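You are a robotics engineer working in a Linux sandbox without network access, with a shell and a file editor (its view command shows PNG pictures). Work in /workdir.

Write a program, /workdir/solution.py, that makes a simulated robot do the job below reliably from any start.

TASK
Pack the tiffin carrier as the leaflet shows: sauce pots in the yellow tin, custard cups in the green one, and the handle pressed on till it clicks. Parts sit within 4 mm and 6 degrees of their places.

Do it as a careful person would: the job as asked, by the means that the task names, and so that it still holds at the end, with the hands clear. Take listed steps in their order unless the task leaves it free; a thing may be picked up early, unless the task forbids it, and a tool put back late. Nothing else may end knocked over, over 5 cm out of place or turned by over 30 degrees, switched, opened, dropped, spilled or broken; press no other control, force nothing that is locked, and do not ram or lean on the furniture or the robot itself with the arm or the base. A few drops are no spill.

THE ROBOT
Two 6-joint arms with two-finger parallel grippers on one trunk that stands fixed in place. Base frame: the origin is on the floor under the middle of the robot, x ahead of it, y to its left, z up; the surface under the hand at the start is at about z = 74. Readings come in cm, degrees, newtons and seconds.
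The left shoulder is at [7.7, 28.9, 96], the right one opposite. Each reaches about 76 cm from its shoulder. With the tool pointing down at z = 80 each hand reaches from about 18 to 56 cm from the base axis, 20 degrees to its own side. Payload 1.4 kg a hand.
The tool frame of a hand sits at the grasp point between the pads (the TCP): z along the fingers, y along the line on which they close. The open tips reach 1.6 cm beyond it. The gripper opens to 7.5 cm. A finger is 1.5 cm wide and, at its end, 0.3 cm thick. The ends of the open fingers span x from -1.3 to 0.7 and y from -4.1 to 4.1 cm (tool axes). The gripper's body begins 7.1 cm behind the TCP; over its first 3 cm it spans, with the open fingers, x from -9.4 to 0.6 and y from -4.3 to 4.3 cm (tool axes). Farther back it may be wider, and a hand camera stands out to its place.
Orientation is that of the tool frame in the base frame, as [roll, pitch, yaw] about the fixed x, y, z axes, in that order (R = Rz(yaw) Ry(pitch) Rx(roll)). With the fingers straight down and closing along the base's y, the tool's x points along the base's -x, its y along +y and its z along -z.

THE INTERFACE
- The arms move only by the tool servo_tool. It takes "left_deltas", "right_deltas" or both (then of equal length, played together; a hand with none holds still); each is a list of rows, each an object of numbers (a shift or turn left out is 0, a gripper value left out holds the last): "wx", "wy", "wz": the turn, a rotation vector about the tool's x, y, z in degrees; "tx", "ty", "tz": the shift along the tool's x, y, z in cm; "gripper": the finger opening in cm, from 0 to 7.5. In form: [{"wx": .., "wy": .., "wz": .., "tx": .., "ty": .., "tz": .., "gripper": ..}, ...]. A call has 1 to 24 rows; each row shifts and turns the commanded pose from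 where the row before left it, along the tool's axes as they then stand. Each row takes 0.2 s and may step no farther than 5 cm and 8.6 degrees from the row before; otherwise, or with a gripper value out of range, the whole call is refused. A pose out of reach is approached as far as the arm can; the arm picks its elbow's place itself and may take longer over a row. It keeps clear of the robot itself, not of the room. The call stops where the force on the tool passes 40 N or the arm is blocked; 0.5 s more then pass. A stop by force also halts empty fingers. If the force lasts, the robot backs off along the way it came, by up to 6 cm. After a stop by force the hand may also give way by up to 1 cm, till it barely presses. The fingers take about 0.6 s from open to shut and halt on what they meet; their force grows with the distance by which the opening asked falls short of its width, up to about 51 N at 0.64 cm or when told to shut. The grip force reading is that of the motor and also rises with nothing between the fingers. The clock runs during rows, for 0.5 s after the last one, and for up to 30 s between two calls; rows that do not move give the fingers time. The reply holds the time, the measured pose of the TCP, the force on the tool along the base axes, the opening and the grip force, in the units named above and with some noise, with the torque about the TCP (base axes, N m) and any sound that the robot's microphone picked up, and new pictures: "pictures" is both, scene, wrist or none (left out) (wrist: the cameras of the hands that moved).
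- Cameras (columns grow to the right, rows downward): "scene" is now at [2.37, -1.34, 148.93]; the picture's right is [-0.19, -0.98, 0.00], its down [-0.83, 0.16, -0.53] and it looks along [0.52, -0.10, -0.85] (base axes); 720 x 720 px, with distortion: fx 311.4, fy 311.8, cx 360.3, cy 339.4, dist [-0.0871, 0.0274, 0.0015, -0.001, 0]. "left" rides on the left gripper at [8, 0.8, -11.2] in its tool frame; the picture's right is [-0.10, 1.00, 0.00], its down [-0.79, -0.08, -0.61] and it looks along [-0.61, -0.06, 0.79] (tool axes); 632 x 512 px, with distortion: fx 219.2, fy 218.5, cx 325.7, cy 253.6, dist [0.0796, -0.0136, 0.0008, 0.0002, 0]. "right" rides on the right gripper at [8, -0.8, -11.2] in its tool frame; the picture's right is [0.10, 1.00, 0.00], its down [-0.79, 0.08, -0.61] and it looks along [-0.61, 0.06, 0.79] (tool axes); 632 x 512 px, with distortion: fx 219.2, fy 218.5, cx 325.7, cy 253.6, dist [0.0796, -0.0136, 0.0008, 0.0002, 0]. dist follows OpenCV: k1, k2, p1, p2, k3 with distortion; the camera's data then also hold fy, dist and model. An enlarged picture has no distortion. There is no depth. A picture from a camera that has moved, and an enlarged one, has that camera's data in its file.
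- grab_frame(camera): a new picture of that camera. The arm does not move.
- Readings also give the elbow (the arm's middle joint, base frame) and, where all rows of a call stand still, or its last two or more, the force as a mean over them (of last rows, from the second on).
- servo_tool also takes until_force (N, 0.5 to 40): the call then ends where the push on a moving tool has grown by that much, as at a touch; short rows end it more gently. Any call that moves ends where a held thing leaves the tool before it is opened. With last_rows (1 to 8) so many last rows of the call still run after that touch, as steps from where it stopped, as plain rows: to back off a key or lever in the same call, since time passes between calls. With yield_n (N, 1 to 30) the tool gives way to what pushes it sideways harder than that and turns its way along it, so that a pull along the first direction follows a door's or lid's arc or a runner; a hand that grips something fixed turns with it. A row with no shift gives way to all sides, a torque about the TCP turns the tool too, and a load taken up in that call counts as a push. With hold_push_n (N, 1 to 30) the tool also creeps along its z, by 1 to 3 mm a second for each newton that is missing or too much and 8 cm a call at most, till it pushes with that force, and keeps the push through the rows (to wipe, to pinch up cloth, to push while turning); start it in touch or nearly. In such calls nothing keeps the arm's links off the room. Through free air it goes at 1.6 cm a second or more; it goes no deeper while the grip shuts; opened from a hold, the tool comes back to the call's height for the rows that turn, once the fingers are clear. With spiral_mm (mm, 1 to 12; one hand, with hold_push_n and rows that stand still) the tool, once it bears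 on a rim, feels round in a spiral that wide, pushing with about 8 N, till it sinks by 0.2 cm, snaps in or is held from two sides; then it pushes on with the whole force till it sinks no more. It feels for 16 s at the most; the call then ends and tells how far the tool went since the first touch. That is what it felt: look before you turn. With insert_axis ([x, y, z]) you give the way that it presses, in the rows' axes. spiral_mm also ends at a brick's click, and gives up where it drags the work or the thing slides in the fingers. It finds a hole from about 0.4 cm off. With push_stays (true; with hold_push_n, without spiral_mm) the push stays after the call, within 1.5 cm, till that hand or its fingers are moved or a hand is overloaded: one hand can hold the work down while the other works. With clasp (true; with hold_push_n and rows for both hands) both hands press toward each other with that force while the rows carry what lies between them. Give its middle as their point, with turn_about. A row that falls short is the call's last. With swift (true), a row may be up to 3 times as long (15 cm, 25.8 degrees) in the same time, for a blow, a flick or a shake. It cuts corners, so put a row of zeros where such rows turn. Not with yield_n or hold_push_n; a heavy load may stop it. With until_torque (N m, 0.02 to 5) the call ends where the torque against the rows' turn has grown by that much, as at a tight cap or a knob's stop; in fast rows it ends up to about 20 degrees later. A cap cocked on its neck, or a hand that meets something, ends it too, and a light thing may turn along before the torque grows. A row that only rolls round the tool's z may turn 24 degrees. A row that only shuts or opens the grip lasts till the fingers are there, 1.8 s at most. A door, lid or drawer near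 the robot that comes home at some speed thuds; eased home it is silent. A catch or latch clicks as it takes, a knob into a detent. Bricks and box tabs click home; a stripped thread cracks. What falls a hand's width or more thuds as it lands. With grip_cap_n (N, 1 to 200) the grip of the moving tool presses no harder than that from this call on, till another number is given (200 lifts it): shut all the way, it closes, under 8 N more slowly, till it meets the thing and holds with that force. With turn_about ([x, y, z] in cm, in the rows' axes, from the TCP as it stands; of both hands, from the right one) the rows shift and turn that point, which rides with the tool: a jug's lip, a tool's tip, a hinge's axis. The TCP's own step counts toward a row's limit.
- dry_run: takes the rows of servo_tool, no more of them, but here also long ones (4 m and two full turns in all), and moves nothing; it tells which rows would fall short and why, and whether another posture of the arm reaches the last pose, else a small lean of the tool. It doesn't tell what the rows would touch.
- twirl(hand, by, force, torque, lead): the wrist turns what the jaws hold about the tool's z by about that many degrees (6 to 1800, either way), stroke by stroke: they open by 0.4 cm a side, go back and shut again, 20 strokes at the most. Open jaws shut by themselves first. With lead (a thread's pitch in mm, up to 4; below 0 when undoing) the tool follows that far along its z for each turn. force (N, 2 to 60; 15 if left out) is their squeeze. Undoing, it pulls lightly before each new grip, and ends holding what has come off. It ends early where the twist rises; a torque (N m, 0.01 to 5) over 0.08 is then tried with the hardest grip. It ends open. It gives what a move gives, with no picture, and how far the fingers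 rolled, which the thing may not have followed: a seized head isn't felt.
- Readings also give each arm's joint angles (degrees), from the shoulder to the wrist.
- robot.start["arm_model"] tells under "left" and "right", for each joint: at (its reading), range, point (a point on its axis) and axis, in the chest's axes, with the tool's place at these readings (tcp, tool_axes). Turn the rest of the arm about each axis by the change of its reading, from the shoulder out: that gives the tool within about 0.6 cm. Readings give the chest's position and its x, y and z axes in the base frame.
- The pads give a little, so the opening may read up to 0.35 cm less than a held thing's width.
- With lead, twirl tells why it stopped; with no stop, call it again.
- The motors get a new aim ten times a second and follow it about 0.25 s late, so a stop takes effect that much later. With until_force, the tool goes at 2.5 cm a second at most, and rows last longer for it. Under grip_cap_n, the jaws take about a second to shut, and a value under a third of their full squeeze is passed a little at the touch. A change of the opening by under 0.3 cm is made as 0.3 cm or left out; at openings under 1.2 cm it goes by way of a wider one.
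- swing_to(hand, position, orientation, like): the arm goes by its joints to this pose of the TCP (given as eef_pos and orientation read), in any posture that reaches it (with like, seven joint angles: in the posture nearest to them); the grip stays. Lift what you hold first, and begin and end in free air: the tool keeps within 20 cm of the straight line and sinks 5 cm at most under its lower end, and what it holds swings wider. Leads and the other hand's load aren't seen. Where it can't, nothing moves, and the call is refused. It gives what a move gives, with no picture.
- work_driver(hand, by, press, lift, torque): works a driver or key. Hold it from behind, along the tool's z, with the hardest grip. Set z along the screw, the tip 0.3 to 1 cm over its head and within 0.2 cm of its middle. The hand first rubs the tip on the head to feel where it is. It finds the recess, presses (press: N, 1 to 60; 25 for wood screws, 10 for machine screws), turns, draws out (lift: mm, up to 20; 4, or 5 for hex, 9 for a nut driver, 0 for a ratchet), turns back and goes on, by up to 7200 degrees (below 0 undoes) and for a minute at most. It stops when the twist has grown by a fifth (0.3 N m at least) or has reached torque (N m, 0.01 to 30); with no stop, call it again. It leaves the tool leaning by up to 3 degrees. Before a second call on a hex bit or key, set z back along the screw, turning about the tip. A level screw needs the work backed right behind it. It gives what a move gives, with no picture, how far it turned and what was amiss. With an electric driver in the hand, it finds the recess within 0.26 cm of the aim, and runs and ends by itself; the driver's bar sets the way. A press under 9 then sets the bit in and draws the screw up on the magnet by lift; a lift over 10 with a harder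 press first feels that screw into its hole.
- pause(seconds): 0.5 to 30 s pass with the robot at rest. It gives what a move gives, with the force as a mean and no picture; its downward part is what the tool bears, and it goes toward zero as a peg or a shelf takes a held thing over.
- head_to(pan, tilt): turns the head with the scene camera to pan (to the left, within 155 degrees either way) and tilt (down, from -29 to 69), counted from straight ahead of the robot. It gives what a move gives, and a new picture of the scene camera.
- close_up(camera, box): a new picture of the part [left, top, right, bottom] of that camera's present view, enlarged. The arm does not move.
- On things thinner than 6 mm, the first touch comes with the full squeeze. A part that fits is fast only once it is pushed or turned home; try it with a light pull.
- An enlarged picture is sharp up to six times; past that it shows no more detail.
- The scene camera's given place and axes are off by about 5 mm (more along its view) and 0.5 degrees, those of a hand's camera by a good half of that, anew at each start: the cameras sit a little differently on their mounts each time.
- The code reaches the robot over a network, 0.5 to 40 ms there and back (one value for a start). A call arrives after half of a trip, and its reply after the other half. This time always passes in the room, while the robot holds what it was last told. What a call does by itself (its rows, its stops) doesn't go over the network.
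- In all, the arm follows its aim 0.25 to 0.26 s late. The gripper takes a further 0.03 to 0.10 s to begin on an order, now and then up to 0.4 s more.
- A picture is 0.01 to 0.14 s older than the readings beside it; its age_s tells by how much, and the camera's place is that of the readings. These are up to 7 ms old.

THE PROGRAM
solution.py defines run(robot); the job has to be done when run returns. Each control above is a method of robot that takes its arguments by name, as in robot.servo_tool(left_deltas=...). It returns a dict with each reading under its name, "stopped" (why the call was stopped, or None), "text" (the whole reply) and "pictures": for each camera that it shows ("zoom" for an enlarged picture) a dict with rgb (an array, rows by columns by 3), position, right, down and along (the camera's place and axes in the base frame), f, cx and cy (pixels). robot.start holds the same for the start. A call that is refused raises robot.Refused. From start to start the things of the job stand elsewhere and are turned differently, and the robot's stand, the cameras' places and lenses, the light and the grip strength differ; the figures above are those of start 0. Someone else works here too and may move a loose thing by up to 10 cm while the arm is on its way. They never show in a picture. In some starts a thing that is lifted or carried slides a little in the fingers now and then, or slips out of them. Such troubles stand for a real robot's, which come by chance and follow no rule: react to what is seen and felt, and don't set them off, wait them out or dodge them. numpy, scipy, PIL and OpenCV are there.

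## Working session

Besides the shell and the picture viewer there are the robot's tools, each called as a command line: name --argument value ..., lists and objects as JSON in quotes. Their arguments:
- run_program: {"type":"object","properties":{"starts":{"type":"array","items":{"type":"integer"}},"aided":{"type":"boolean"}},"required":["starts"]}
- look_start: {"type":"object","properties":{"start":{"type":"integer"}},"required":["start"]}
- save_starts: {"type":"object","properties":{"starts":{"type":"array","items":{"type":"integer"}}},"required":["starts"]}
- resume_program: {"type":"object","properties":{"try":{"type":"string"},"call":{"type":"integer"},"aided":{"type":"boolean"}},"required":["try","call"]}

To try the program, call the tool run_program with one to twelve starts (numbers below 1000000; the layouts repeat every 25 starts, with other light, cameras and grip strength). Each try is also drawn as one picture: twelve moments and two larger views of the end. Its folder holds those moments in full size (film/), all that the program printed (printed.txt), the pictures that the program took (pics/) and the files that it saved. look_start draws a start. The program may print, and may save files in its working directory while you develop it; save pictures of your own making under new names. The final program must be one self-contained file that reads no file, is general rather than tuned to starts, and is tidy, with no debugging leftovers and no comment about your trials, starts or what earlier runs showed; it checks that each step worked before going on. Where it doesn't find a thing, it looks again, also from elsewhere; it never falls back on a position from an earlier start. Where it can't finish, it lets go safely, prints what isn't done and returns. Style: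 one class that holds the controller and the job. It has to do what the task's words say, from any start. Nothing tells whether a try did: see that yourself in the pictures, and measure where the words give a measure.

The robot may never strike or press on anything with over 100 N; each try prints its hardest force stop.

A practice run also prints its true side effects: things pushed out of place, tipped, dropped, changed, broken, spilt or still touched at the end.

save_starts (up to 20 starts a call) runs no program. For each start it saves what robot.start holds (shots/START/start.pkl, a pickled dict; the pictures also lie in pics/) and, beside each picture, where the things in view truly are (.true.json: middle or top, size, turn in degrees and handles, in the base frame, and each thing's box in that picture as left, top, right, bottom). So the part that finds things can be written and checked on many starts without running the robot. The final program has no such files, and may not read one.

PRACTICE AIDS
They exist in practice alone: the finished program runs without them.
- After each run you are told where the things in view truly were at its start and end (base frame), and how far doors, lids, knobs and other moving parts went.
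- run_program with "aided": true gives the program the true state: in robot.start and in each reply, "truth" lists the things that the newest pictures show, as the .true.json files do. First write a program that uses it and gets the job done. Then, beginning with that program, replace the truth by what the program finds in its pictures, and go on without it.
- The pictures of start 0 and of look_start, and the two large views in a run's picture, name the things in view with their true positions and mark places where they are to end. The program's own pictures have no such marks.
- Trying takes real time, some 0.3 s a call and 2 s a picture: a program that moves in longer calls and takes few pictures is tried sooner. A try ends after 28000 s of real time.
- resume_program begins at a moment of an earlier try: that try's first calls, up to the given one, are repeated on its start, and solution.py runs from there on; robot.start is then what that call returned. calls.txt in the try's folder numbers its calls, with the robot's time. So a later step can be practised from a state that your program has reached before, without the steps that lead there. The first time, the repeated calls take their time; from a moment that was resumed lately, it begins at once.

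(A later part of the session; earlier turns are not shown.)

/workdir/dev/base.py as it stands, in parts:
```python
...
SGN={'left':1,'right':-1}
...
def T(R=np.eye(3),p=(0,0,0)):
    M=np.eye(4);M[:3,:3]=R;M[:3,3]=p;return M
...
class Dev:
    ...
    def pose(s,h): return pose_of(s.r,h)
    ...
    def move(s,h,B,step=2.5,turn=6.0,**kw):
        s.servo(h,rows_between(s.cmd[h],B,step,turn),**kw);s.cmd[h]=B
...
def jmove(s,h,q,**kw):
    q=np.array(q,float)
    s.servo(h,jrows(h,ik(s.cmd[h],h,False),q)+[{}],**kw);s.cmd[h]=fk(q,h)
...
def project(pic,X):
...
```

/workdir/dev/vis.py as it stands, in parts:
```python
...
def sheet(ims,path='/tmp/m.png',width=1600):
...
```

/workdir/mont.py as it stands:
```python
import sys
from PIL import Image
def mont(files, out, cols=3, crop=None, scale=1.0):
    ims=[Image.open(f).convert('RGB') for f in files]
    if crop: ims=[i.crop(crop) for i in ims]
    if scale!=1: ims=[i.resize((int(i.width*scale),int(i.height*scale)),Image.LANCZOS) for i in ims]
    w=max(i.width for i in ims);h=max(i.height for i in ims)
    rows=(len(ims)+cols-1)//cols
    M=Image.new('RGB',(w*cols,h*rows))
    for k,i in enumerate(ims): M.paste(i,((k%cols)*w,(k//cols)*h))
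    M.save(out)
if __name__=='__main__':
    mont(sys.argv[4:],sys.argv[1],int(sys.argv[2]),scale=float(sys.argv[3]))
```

```bash
cd /workdir; python3 mont.py /tmp/m.png 5 0.5 $(for i in 1 2 3 4 6 7 8 9 10 11; do ls shots/$i/pics/*scene.png; done); python3 - <<'E'
import pickle,numpy as np
for i in range(13):
    s=pickle.load(open(f'shots/{i}/start.pkl','rb'))
    print(i,s['head pan, tilt'],np.round(s['pictures']['scene']['position'],1),round(s['pictures']['scene']['f']),s['left_eef_pos'],s['right_eef_pos'])
print(s.keys(), s['pictures']['scene'].keys())
E
```

```text
0 [-10.9, 57.7] [  2.4  -1.3 148.9] 311 [31.8, 9.56, 96.16] [33.28, -26.65, 96.02]
1 [-3.3, 61.2] [  2.1  -0.4 148.5] 398 [31.39, 9.88, 96.21] [31.95, -23.01, 98.86]
2 [-14.6, 53.8] [  2.7  -1.9 149.4] 328 [28.76, 42.69, 96.03] [32.04, -22.95, 101.05]
3 [-13.7, 52.6] [  2.8  -1.8 149.6] 354 [30.28, 38.91, 98.47] [23.92, -59.57, 96.27]
4 [-17.7, 62.4] [  1.6  -2.  148.4] 427 [29.63, 40.34, 95.74] [31.26, -24.06, 101.95]
5 [-9.3, 60.1] [  2.1  -1.1 148.6] 339 [26.61, 6.34, 100.63] [24.84, -47.71, 95.93]
6 [-13.5, 58.6] [  2.2  -1.6 148.8] 372 [26.32, 6.41, 96.36] [31.15, -24.12, 98.39]
7 [0.2, 49.3] [  3.4   0.  150. ] 311 [25.63, 47.23, 99.54] [27.21, -45.34, 95.79]
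8 [-8.8, 51.9] [  3.   -1.2 149.7] 312 [31.36, 11.58, 96.21] [24.73, -48.07, 100.46]
9 [-20.0, 61.8] [  1.6  -2.3 148.4] 304 [27.34, 1.41, 96.44] [27.01, -28.76, 103.15]
10 [-8.5, 67.9] [  1.2  -0.9 147.8] 409 [31.06, 11.72, 96.22] [26.11, -46.32, 100.89]
11 [-1.5, 61.0] [  2.1  -0.2 148.5] 388 [31.5, 10.69, 96.25] [35.09, -17.86, 96.25]
12 [-3.6, 59.6] [  2.3  -0.4 148.7] 341 [26.99, 45.1, 98.06] [30.74, -12.96, 98.43]
dict_keys(['stopped', 'text', 'clock', 'left_eef_pos', 'left_orientation', 'left_contact_force', 'left_wrist_torque', 'left_opening', 'left_finger_force', 'left_joint angles', 'left_elbow', 'right_eef_pos', 'right_orientation', 'right_contact_force', 'right_wrist_torque', 'right_opening', 'right_finger_force', 'right_joint angles', 'right_elbow', 'chest position', 'chest axes', 'head pan, tilt', 'pictures', 'arm_model']) dict_keys(['position', 'right', 'down', 'along', 'f', 'cx', 'cy', 'fy', 'dist', 'model', 'age_s', 'rgb'])
```

View /tmp/m.png

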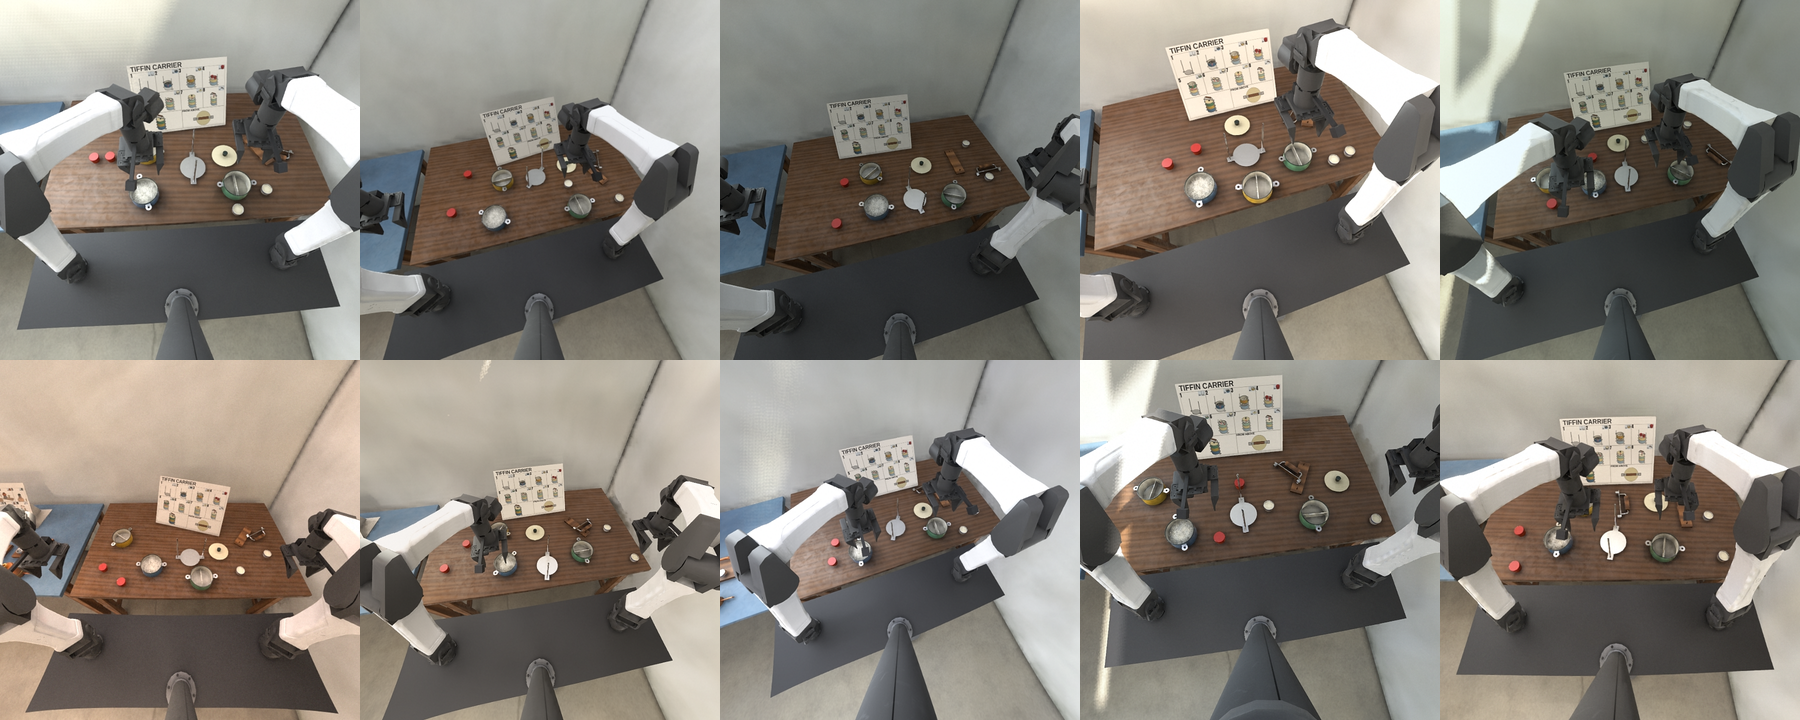

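```bash
cd /workdir
python3 - <<'E'
import sys; sys.path.insert(0,'dev')
from base import *
def ground(pic,uv,z):
    K=np.array([[pic['f'],0,pic['cx']],[0,pic['fy'],pic['cy']],[0,0,1]])
    x=cv2.undistortPoints(np.array([[uv]],float),K,np.array(pic['dist']))[0,0]
    d=np.c_[pic['right'],pic['down'],pic['along']]@[x[0],x[1],1]
    return pic['position']+d*(z-pic['position'][2])/d[2]
p=pickle.load(open('shots/0/start.pkl','rb'))['pictures']['scene']
print('wall',ground(p,(532,565),0),ground(p,(592,705),0))
p=pickle.load(open('shots/7/start.pkl','rb'))['pictures']['scene']
print('table',[ground(p,u,74) for u in((138,478),(622,470),(540,290),(212,285))])
print('wall',ground(p,(640,650),0))
p=pickle.load(open('shots/3/start.pkl','rb'))['pictures']['scene']
print('table',[ground(p,u,74) for u in((112,495),(615,380),(520,248),(160,305))])
E
```

```text
wall [-24.   -67.04   0.  ] [-62.47 -68.52   0.  ]
table [array([24.53, 53.79, 74.  ]), array([ 26.4 , -64.91,  74.  ]), array([ 94.26, -69.34,  74.  ]), array([96.5, 58. , 74. ])]
wall [-12.08 -99.49   0.  ]
table [array([31.71, 44.38, 74.  ]), array([ 30.73, -76.11,  74.  ]), array([ 84.41, -78.51,  74.  ]), array([85.75, 39.41, 74.  ])]
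```

```bash
cd /workdir; python3 - <<'E'
import sys; sys.path.insert(0,'dev')
from vis import *
ims=[]
for i in (0,1,2,3,4,6,7,8,9,11):
    p=pickle.load(open(f'shots/{i}/start.pkl','rb'))['pictures']['scene'];im=p['rgb'].copy()
    for y,c in ((-60,(255,0,0)),(-70,(0,160,0)),(-80,(0,0,255)),(-90,(255,0,255))):
        for x in range(-50,10,4): cv2.circle(im,tuple(project(p,[x,y,0]).astype(int).tolist()),2,c,-1)
        for x in range(30,90,4): cv2.circle(im,tuple(project(p,[x,y,74]).astype(int).tolist()),2,c,-1)
    ims.append(im[120:,420:])
sheet(ims,width=1500)
E
```

```text
(no output)
```

View /tmp/m.png

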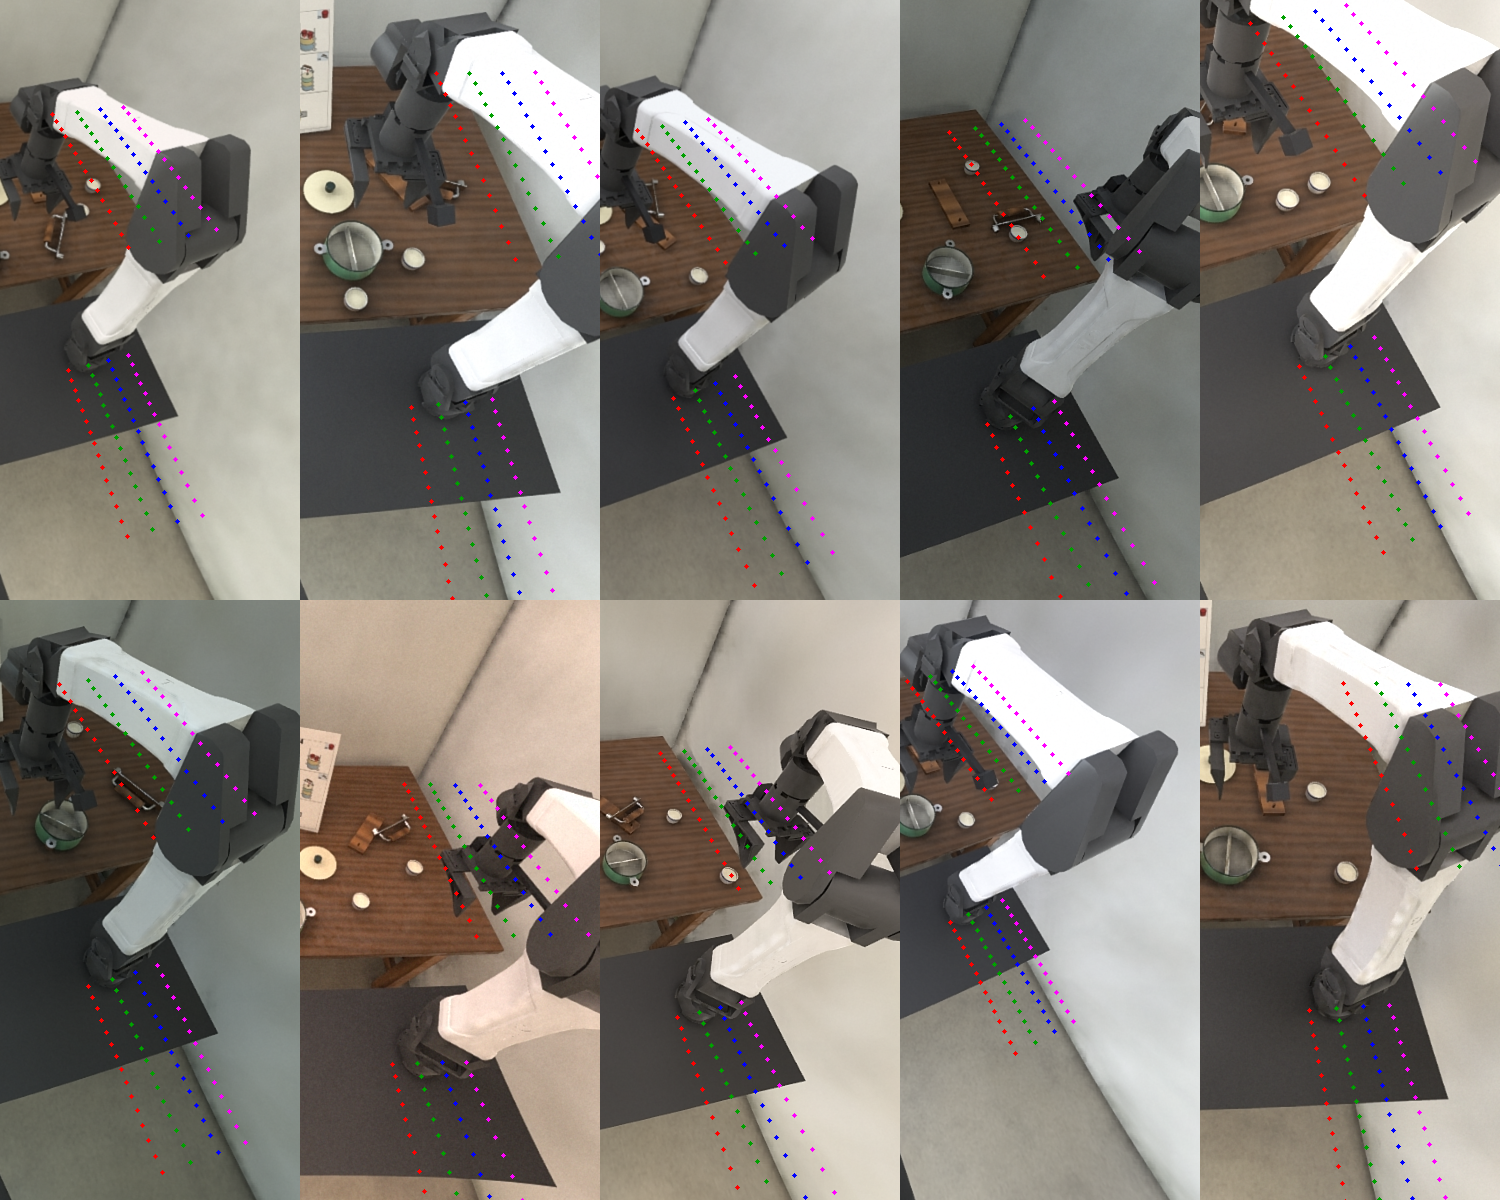

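```bash
cd /workdir
cat > solution.py <<'E'
import sys, os
sys.path.insert(0,'/workdir/dev')
from base import *
def run(robot):
    d=Dev(robot)
    for h in SGN:
        d.move(h,T(p=[0,0,max(0,99-d.cmd[h][2,3])])@d.cmd[h])
        d.jmove(h,[-45,-14,94,84,90,0])
    r=robot.head_to(pan=-12,tilt=58);sc=r['pictures']['scene']
    uv=project(sc,[[x,y,z] for x,z in((20,74),(74,82),(55,96)) for y in(-68,-10,52)])
    lo,hi=np.maximum(uv.min(0),0),np.minimum(uv.max(0),719)
    side=int(hi[1]-lo[1]);n=int(np.ceil((hi[0]-lo[0])/side))
    print(lo,hi,side,n,d.pose('right')[:3,3])
    zs=[]
    for u in np.linspace(lo[0],hi[0]-side,n):
        zs.append(robot.close_up(camera='scene',box=[int(u),int(lo[1]),int(u)+side,int(lo[1])+side])['pictures']['zoom'])
    print([(z['f'],z['cx'],z['cy'],z['rgb'].shape) for z in zs])
    pickle.dump((r,zs),open('log.pkl','wb'))
E
```

```text
(no output)
```

run_program --starts '[1,2,3,4,7,10]' --aided true

```text
start 1: the program ran to its end; ended at 9 s after 7 calls; force stops 0; side effects: none; picture: runs/011_start1/film.png
truly, at the start (base frame, cm): carrier frame middle [44.2, -7.7, 82.8], turned 178.0 degrees; blue tin middle [32.9, 12.2, 76.5], turned 17.0 degrees; yellow tin middle [52.4, 11.8, 76.5], turned 76.0 degrees; green tin middle [34.0, -24.0, 76.5], turned -90.0 degrees; sauce pot middle [50.9, 27.8, 75.4], turned 101.0 degrees; sauce pot middle [50.9, 34.9, 75.4], turned -148.0 degrees; custard cup middle [31.6, -36.2, 75.3], turned 119.0 degrees; custard cup middle [24.2, -22.9, 75.3], turned 66.0 degrees; cream lid middle [49.3, -22.2, 75.6], turned 76.0 degrees; carrier handle middle [49.0, -45.9, 75.8], turned -105.0 degrees; peg board middle [51.9, -38.2, 75.1], turned -63.0 degrees
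truly, at the end (base frame, cm): carrier frame middle [44.2, -7.7, 82.8], turned 178.0 degrees; blue tin middle [32.9, 12.2, 76.5], turned 17.0 degrees; yellow tin middle [52.4, 11.8, 76.5], turned 76.0 degrees; green tin middle [34.0, -24.0, 76.5], turned -90.0 degrees; sauce pot middle [50.9, 27.8, 75.4], turned 101.0 degrees; sauce pot middle [50.9, 34.9, 75.4], turned -148.0 degrees; custard cup middle [31.6, -36.2, 75.3], turned 119.0 degrees; custard cup middle [24.2, -22.9, 75.3], turned 66.0 degrees; cream lid middle [49.3, -22.2, 75.6], turned 76.0 degrees; carrier handle middle [49.0, -45.9, 75.8], turned -105.0 degrees
[  0.25 203.62] [651.87 535.52] 331 2 [ 21.06 -44.96 106.85]
[(809.8, 779.5, 298.3, (720, 720, 3)), (821.3, 84.6, 297.0, (720, 720, 3))]

start 2: the program ran to its end; ended at 8 s after 7 calls; force stops 0; side effects: none; picture: runs/011_start2/film.png
truly, at the start (base frame, cm): carrier frame middle [50.9, -11.9, 82.8], turned -46.0 degrees; blue tin middle [32.2, 11.8, 76.5], turned -122.0 degrees; yellow tin middle [52.2, 5.8, 76.5], turned 4.0 degrees; green tin middle [28.2, -28.2, 76.5], turned 94.0 degrees; sauce pot middle [61.0, 24.3, 75.4], turned 120.0 degrees; sauce pot middle [39.9, 32.1, 75.4], turned 17.0 degrees; custard cup middle [41.6, -27.4, 75.3], turned -70.0 degrees; custard cup middle [27.0, -49.9, 75.3], turned 171.0 degrees; cream lid middle [54.7, -31.3, 75.6], turned -168.0 degrees; carrier handle middle [54.3, -49.5, 75.2], turned 159.0 degrees; peg board middle [45.7, -45.0, 75.1], turned -69.0 degrees; copper cooler middle [32.0, 80.6, 79.1], turned -90.0 degrees
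truly, at the end (base frame, cm): carrier frame middle [50.9, -11.9, 82.8], turned -46.0 degrees; blue tin middle [32.2, 11.8, 76.5], turned -122.0 degrees; yellow tin middle [52.2, 5.8, 76.5], turned 4.0 degrees; green tin middle [28.2, -28.2, 76.5], turned 94.0 degrees; sauce pot middle [61.0, 24.3, 75.4], turned 120.0 degrees; sauce pot middle [39.9, 32.1, 75.4], turned 17.0 degrees; custard cup middle [41.6, -27.4, 75.3], turned -70.0 degrees; custard cup middle [27.0, -49.9, 75.3], turned 171.0 degrees; cream lid middle [54.7, -31.3, 75.6], turned -168.0 degrees; carrier handle middle [54.3, -49.5, 75.2], turned 159.0 degrees; peg board middle [45.7, -45.0, 75.1], turned -69.0 degrees
[ 64.29 227.51] [600.82 500.25] 272 2 [ 21.4  -45.39 107.71]
[(811.8, 779.9, 299.2, (720, 720, 3)), (823.4, 82.4, 297.9, (720, 720, 3))]

start 3: the program ran to its end; ended at 7 s after 7 calls; force stops 0; side effects: none; picture: runs/011_start3/film.png
truly, at the start (base frame, cm): carrier frame middle [40.0, -18.0, 82.8], turned -169.0 degrees; blue tin middle [39.2, 0.3, 76.5], turned 70.0 degrees; yellow tin middle [58.5, 0.2, 76.5], turned 36.0 degrees; green tin middle [36.3, -36.0, 76.5], turned -27.0 degrees; sauce pot middle [35.6, 18.4, 75.4], turned -108.0 degrees; sauce pot middle [56.3, 13.8, 75.4], turned 176.0 degrees; custard cup middle [67.4, -58.0, 75.3], turned -8.0 degrees; custard cup middle [42.2, -58.9, 75.3], turned 46.0 degrees; cream lid middle [58.8, -27.1, 75.6], turned -35.0 degrees; carrier handle middle [47.7, -61.3, 74.9], turned 91.0 degrees; peg board middle [57.0, -46.0, 75.1], turned -90.0 degrees; copper cooler middle [37.0, 75.6, 79.1], turned -90.0 degrees
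truly, at the end (base frame, cm): carrier frame middle [40.0, -18.0, 82.8], turned -169.0 degrees; blue tin middle [39.2, 0.3, 76.5], turned 70.0 degrees; yellow tin middle [58.5, 0.2, 76.5], turned 36.0 degrees; green tin middle [36.3, -36.0, 76.5], turned -27.0 degrees; sauce pot middle [35.6, 18.4, 75.4], turned -108.0 degrees; sauce pot middle [56.3, 13.8, 75.4], turned 176.0 degrees; custard cup middle [67.4, -58.0, 75.3], turned -8.0 degrees; custard cup middle [42.2, -58.9, 75.3], turned 46.0 degrees; cream lid middle [58.8, -27.1, 75.6], turned -35.0 degrees; carrier handle middle [47.7, -61.3, 74.9], turned 91.0 degrees
[ 40.   218.59] [619.64 513.81] 295 2 [ 21.   -45.56 107.63]
[(808.4, 777.6, 297.9, (720, 720, 3)), (819.6, 85.6, 296.6, (720, 720, 3))]

start 4: the program ran to its end; ended at 7 s after 7 calls; force stops 0; side effects: none; picture: runs/011_start4/film.png
truly, at the start (base frame, cm): carrier frame middle [46.9, -10.3, 82.8], turned -89.0 degrees; blue tin middle [37.0, 9.6, 76.5], turned 168.0 degrees; yellow tin middle [31.2, -10.1, 76.5], turned 78.0 degrees; green tin middle [39.0, -29.0, 76.5], turned -90.0 degrees; sauce pot middle [54.9, 8.6, 75.4], turned -6.0 degrees; sauce pot middle [51.4, 20.6, 75.4], turned -91.0 degrees; custard cup middle [33.6, -42.6, 75.3], turned 132.0 degrees; custard cup middle [35.3, -50.8, 75.3], turned -77.0 degrees; cream lid middle [62.8, -10.5, 75.6], turned -23.0 degrees; carrier handle middle [61.2, -37.5, 75.7], turned -45.0 degrees; peg board middle [60.8, -43.3, 75.1], turned -114.0 degrees
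truly, at the end (base frame, cm): carrier frame middle [46.9, -10.3, 82.8], turned -89.0 degrees; blue tin middle [37.0, 9.6, 76.5], turned 168.0 degrees; yellow tin middle [31.2, -10.1, 76.5], turned 78.0 degrees; green tin middle [39.0, -29.0, 76.5], turned -90.0 degrees; sauce pot middle [54.9, 8.6, 75.4], turned -6.0 degrees; sauce pot middle [51.4, 20.6, 75.4], turned -91.0 degrees; custard cup middle [33.6, -42.6, 75.3], turned 132.0 degrees; custard cup middle [35.3, -50.8, 75.3], turned -77.0 degrees; cream lid middle [62.8, -10.5, 75.6], turned -23.0 degrees; carrier handle middle [61.2, -37.5, 75.7], turned -45.0 degrees
[  0.   193.25] [673.08 548.16] 354 2 [ 21.2  -44.8  107.44]
[(817.5, 732.0, 298.8, (720, 720, 3)), (822.7, 81.1, 298.1, (720, 720, 3))]

start 7: the program ran to its end; ended at 8 s after 7 calls; force stops 0; side effects: none; picture: runs/011_start7/film.png
truly, at the start (base frame, cm): carrier frame middle [48.0, -5.0, 82.8], turned -90.0 degrees; blue tin middle [41.9, 15.2, 76.5], turned 89.0 degrees; yellow tin middle [60.1, 35.1, 76.5], turned 147.0 degrees; green tin middle [35.1, -10.0, 76.5], turned -88.0 degrees; sauce pot middle [40.7, 41.2, 75.4], turned -179.0 degrees; sauce pot middle [33.0, 29.5, 75.4], turned -143.0 degrees; custard cup middle [38.9, -30.7, 75.3], turned -18.0 degrees; custard cup middle [48.9, -48.7, 75.3], turned -162.0 degrees; cream lid middle [51.8, -21.4, 75.6], turned 91.0 degrees; carrier handle middle [63.0, -47.8, 75.5], turned -61.0 degrees; peg board middle [62.6, -38.9, 75.1], turned -128.0 degrees
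truly, at the end (base frame, cm): carrier frame middle [48.0, -5.0, 82.8], turned -90.0 degrees; blue tin middle [41.9, 15.2, 76.5], turned 89.0 degrees; yellow tin middle [60.1, 35.1, 76.5], turned 147.0 degrees; green tin middle [35.1, -10.0, 76.5], turned -88.0 degrees; sauce pot middle [40.7, 41.2, 75.4], turned -179.0 degrees; sauce pot middle [33.0, 29.5, 75.4], turned -143.0 degrees; custard cup middle [38.9, -30.7, 75.3], turned -18.0 degrees; custard cup middle [48.9, -48.7, 75.3], turned -162.0 degrees; cream lid middle [51.8, -21.4, 75.6], turned 91.0 degrees; carrier handle middle [63.0, -47.8, 75.5], turned -61.0 degrees
[ 79.45 233.37] [588.18 492.13] 258 2 [ 21.11 -45.02 106.93]
[(811.2, 780.7, 298.5, (720, 720, 3)), (822.3, 81.8, 297.3, (720, 720, 3))]

start 10: the program ran to its end; ended at 9 s after 7 calls; force stops 0; side effects: none; picture: runs/011_start10/film.png
truly, at the start (base frame, cm): carrier frame middle [38.3, 0.5, 82.8], turned 1.0 degrees; blue tin middle [32.8, 24.9, 76.5], turned 15.0 degrees; yellow tin middle [53.6, 37.2, 76.5], turned 76.0 degrees; green tin middle [33.3, -27.0, 76.5], turned 178.0 degrees; sauce pot middle [29.1, 10.6, 75.4], turned 179.0 degrees; sauce pot middle [52.3, 0.5, 75.4], turned 172.0 degrees; custard cup middle [39.8, -10.0, 75.3], turned 97.0 degrees; custard cup middle [28.1, -52.0, 75.3], turned 151.0 degrees; cream lid middle [48.8, -42.0, 75.6], turned -77.0 degrees; carrier handle middle [56.5, -22.1, 75.8], turned 36.0 degrees; peg board middle [52.8, -26.3, 75.1], turned -117.0 degrees
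truly, at the end (base frame, cm): carrier frame middle [38.3, 0.5, 82.8], turned 1.0 degrees; blue tin middle [32.8, 24.9, 76.5], turned 15.0 degrees; yellow tin middle [53.6, 37.2, 76.5], turned 76.0 degrees; green tin middle [33.3, -27.0, 76.5], turned 178.0 degrees; sauce pot middle [29.1, 10.6, 75.4], turned 179.0 degrees; sauce pot middle [52.3, 0.5, 75.4], turned 172.0 degrees; custard cup middle [39.8, -10.0, 75.3], turned 97.0 degrees; custard cup middle [28.1, -52.0, 75.3], turned 151.0 degrees; cream lid middle [48.8, -42.0, 75.6], turned -77.0 degrees; carrier handle middle [56.5, -22.1, 75.8], turned 36.0 degrees
[  0.   198.92] [660.4  538.55] 339 2 [ 21.22 -45.4  107.66]
[(814.7, 762.4, 301.7, (720, 720, 3)), (823.7, 80.6, 300.7, (720, 720, 3))]
```

```bash
cd /workdir; python3 - <<'E'
import sys; sys.path.insert(0,'dev')
from vis import *
ims=[]
for i in (1,3,10):
    r,zs=pickle.load(open(f'runs/011_start{i}/log.pkl','rb'))
    ims+=[z['rgb'][60:690] for z in zs]
    print([t['name'] for t in r['truth']], zs[0]['along'],zs[1]['along'])
sheet(ims,width=1500)
E
```

```text
['carrier frame', 'blue tin', 'yellow tin', 'green tin', 'sauce pot', 'sauce pot', 'custard cup', 'custard cup', 'cream lid', 'carrier handle'] [ 0.52 -0.11 -0.85] [ 0.52 -0.11 -0.85]
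['carrier frame', 'blue tin', 'yellow tin', 'green tin', 'sauce pot', 'sauce pot', 'custard cup', 'custard cup', 'cream lid', 'carrier handle'] [ 0.52 -0.11 -0.85] [ 0.52 -0.11 -0.85]
['carrier frame', 'blue tin', 'yellow tin', 'green tin', 'sauce pot', 'sauce pot', 'custard cup', 'custard cup', 'cream lid', 'carrier handle'] [ 0.52 -0.11 -0.85] [ 0.52 -0.11 -0.85]
```

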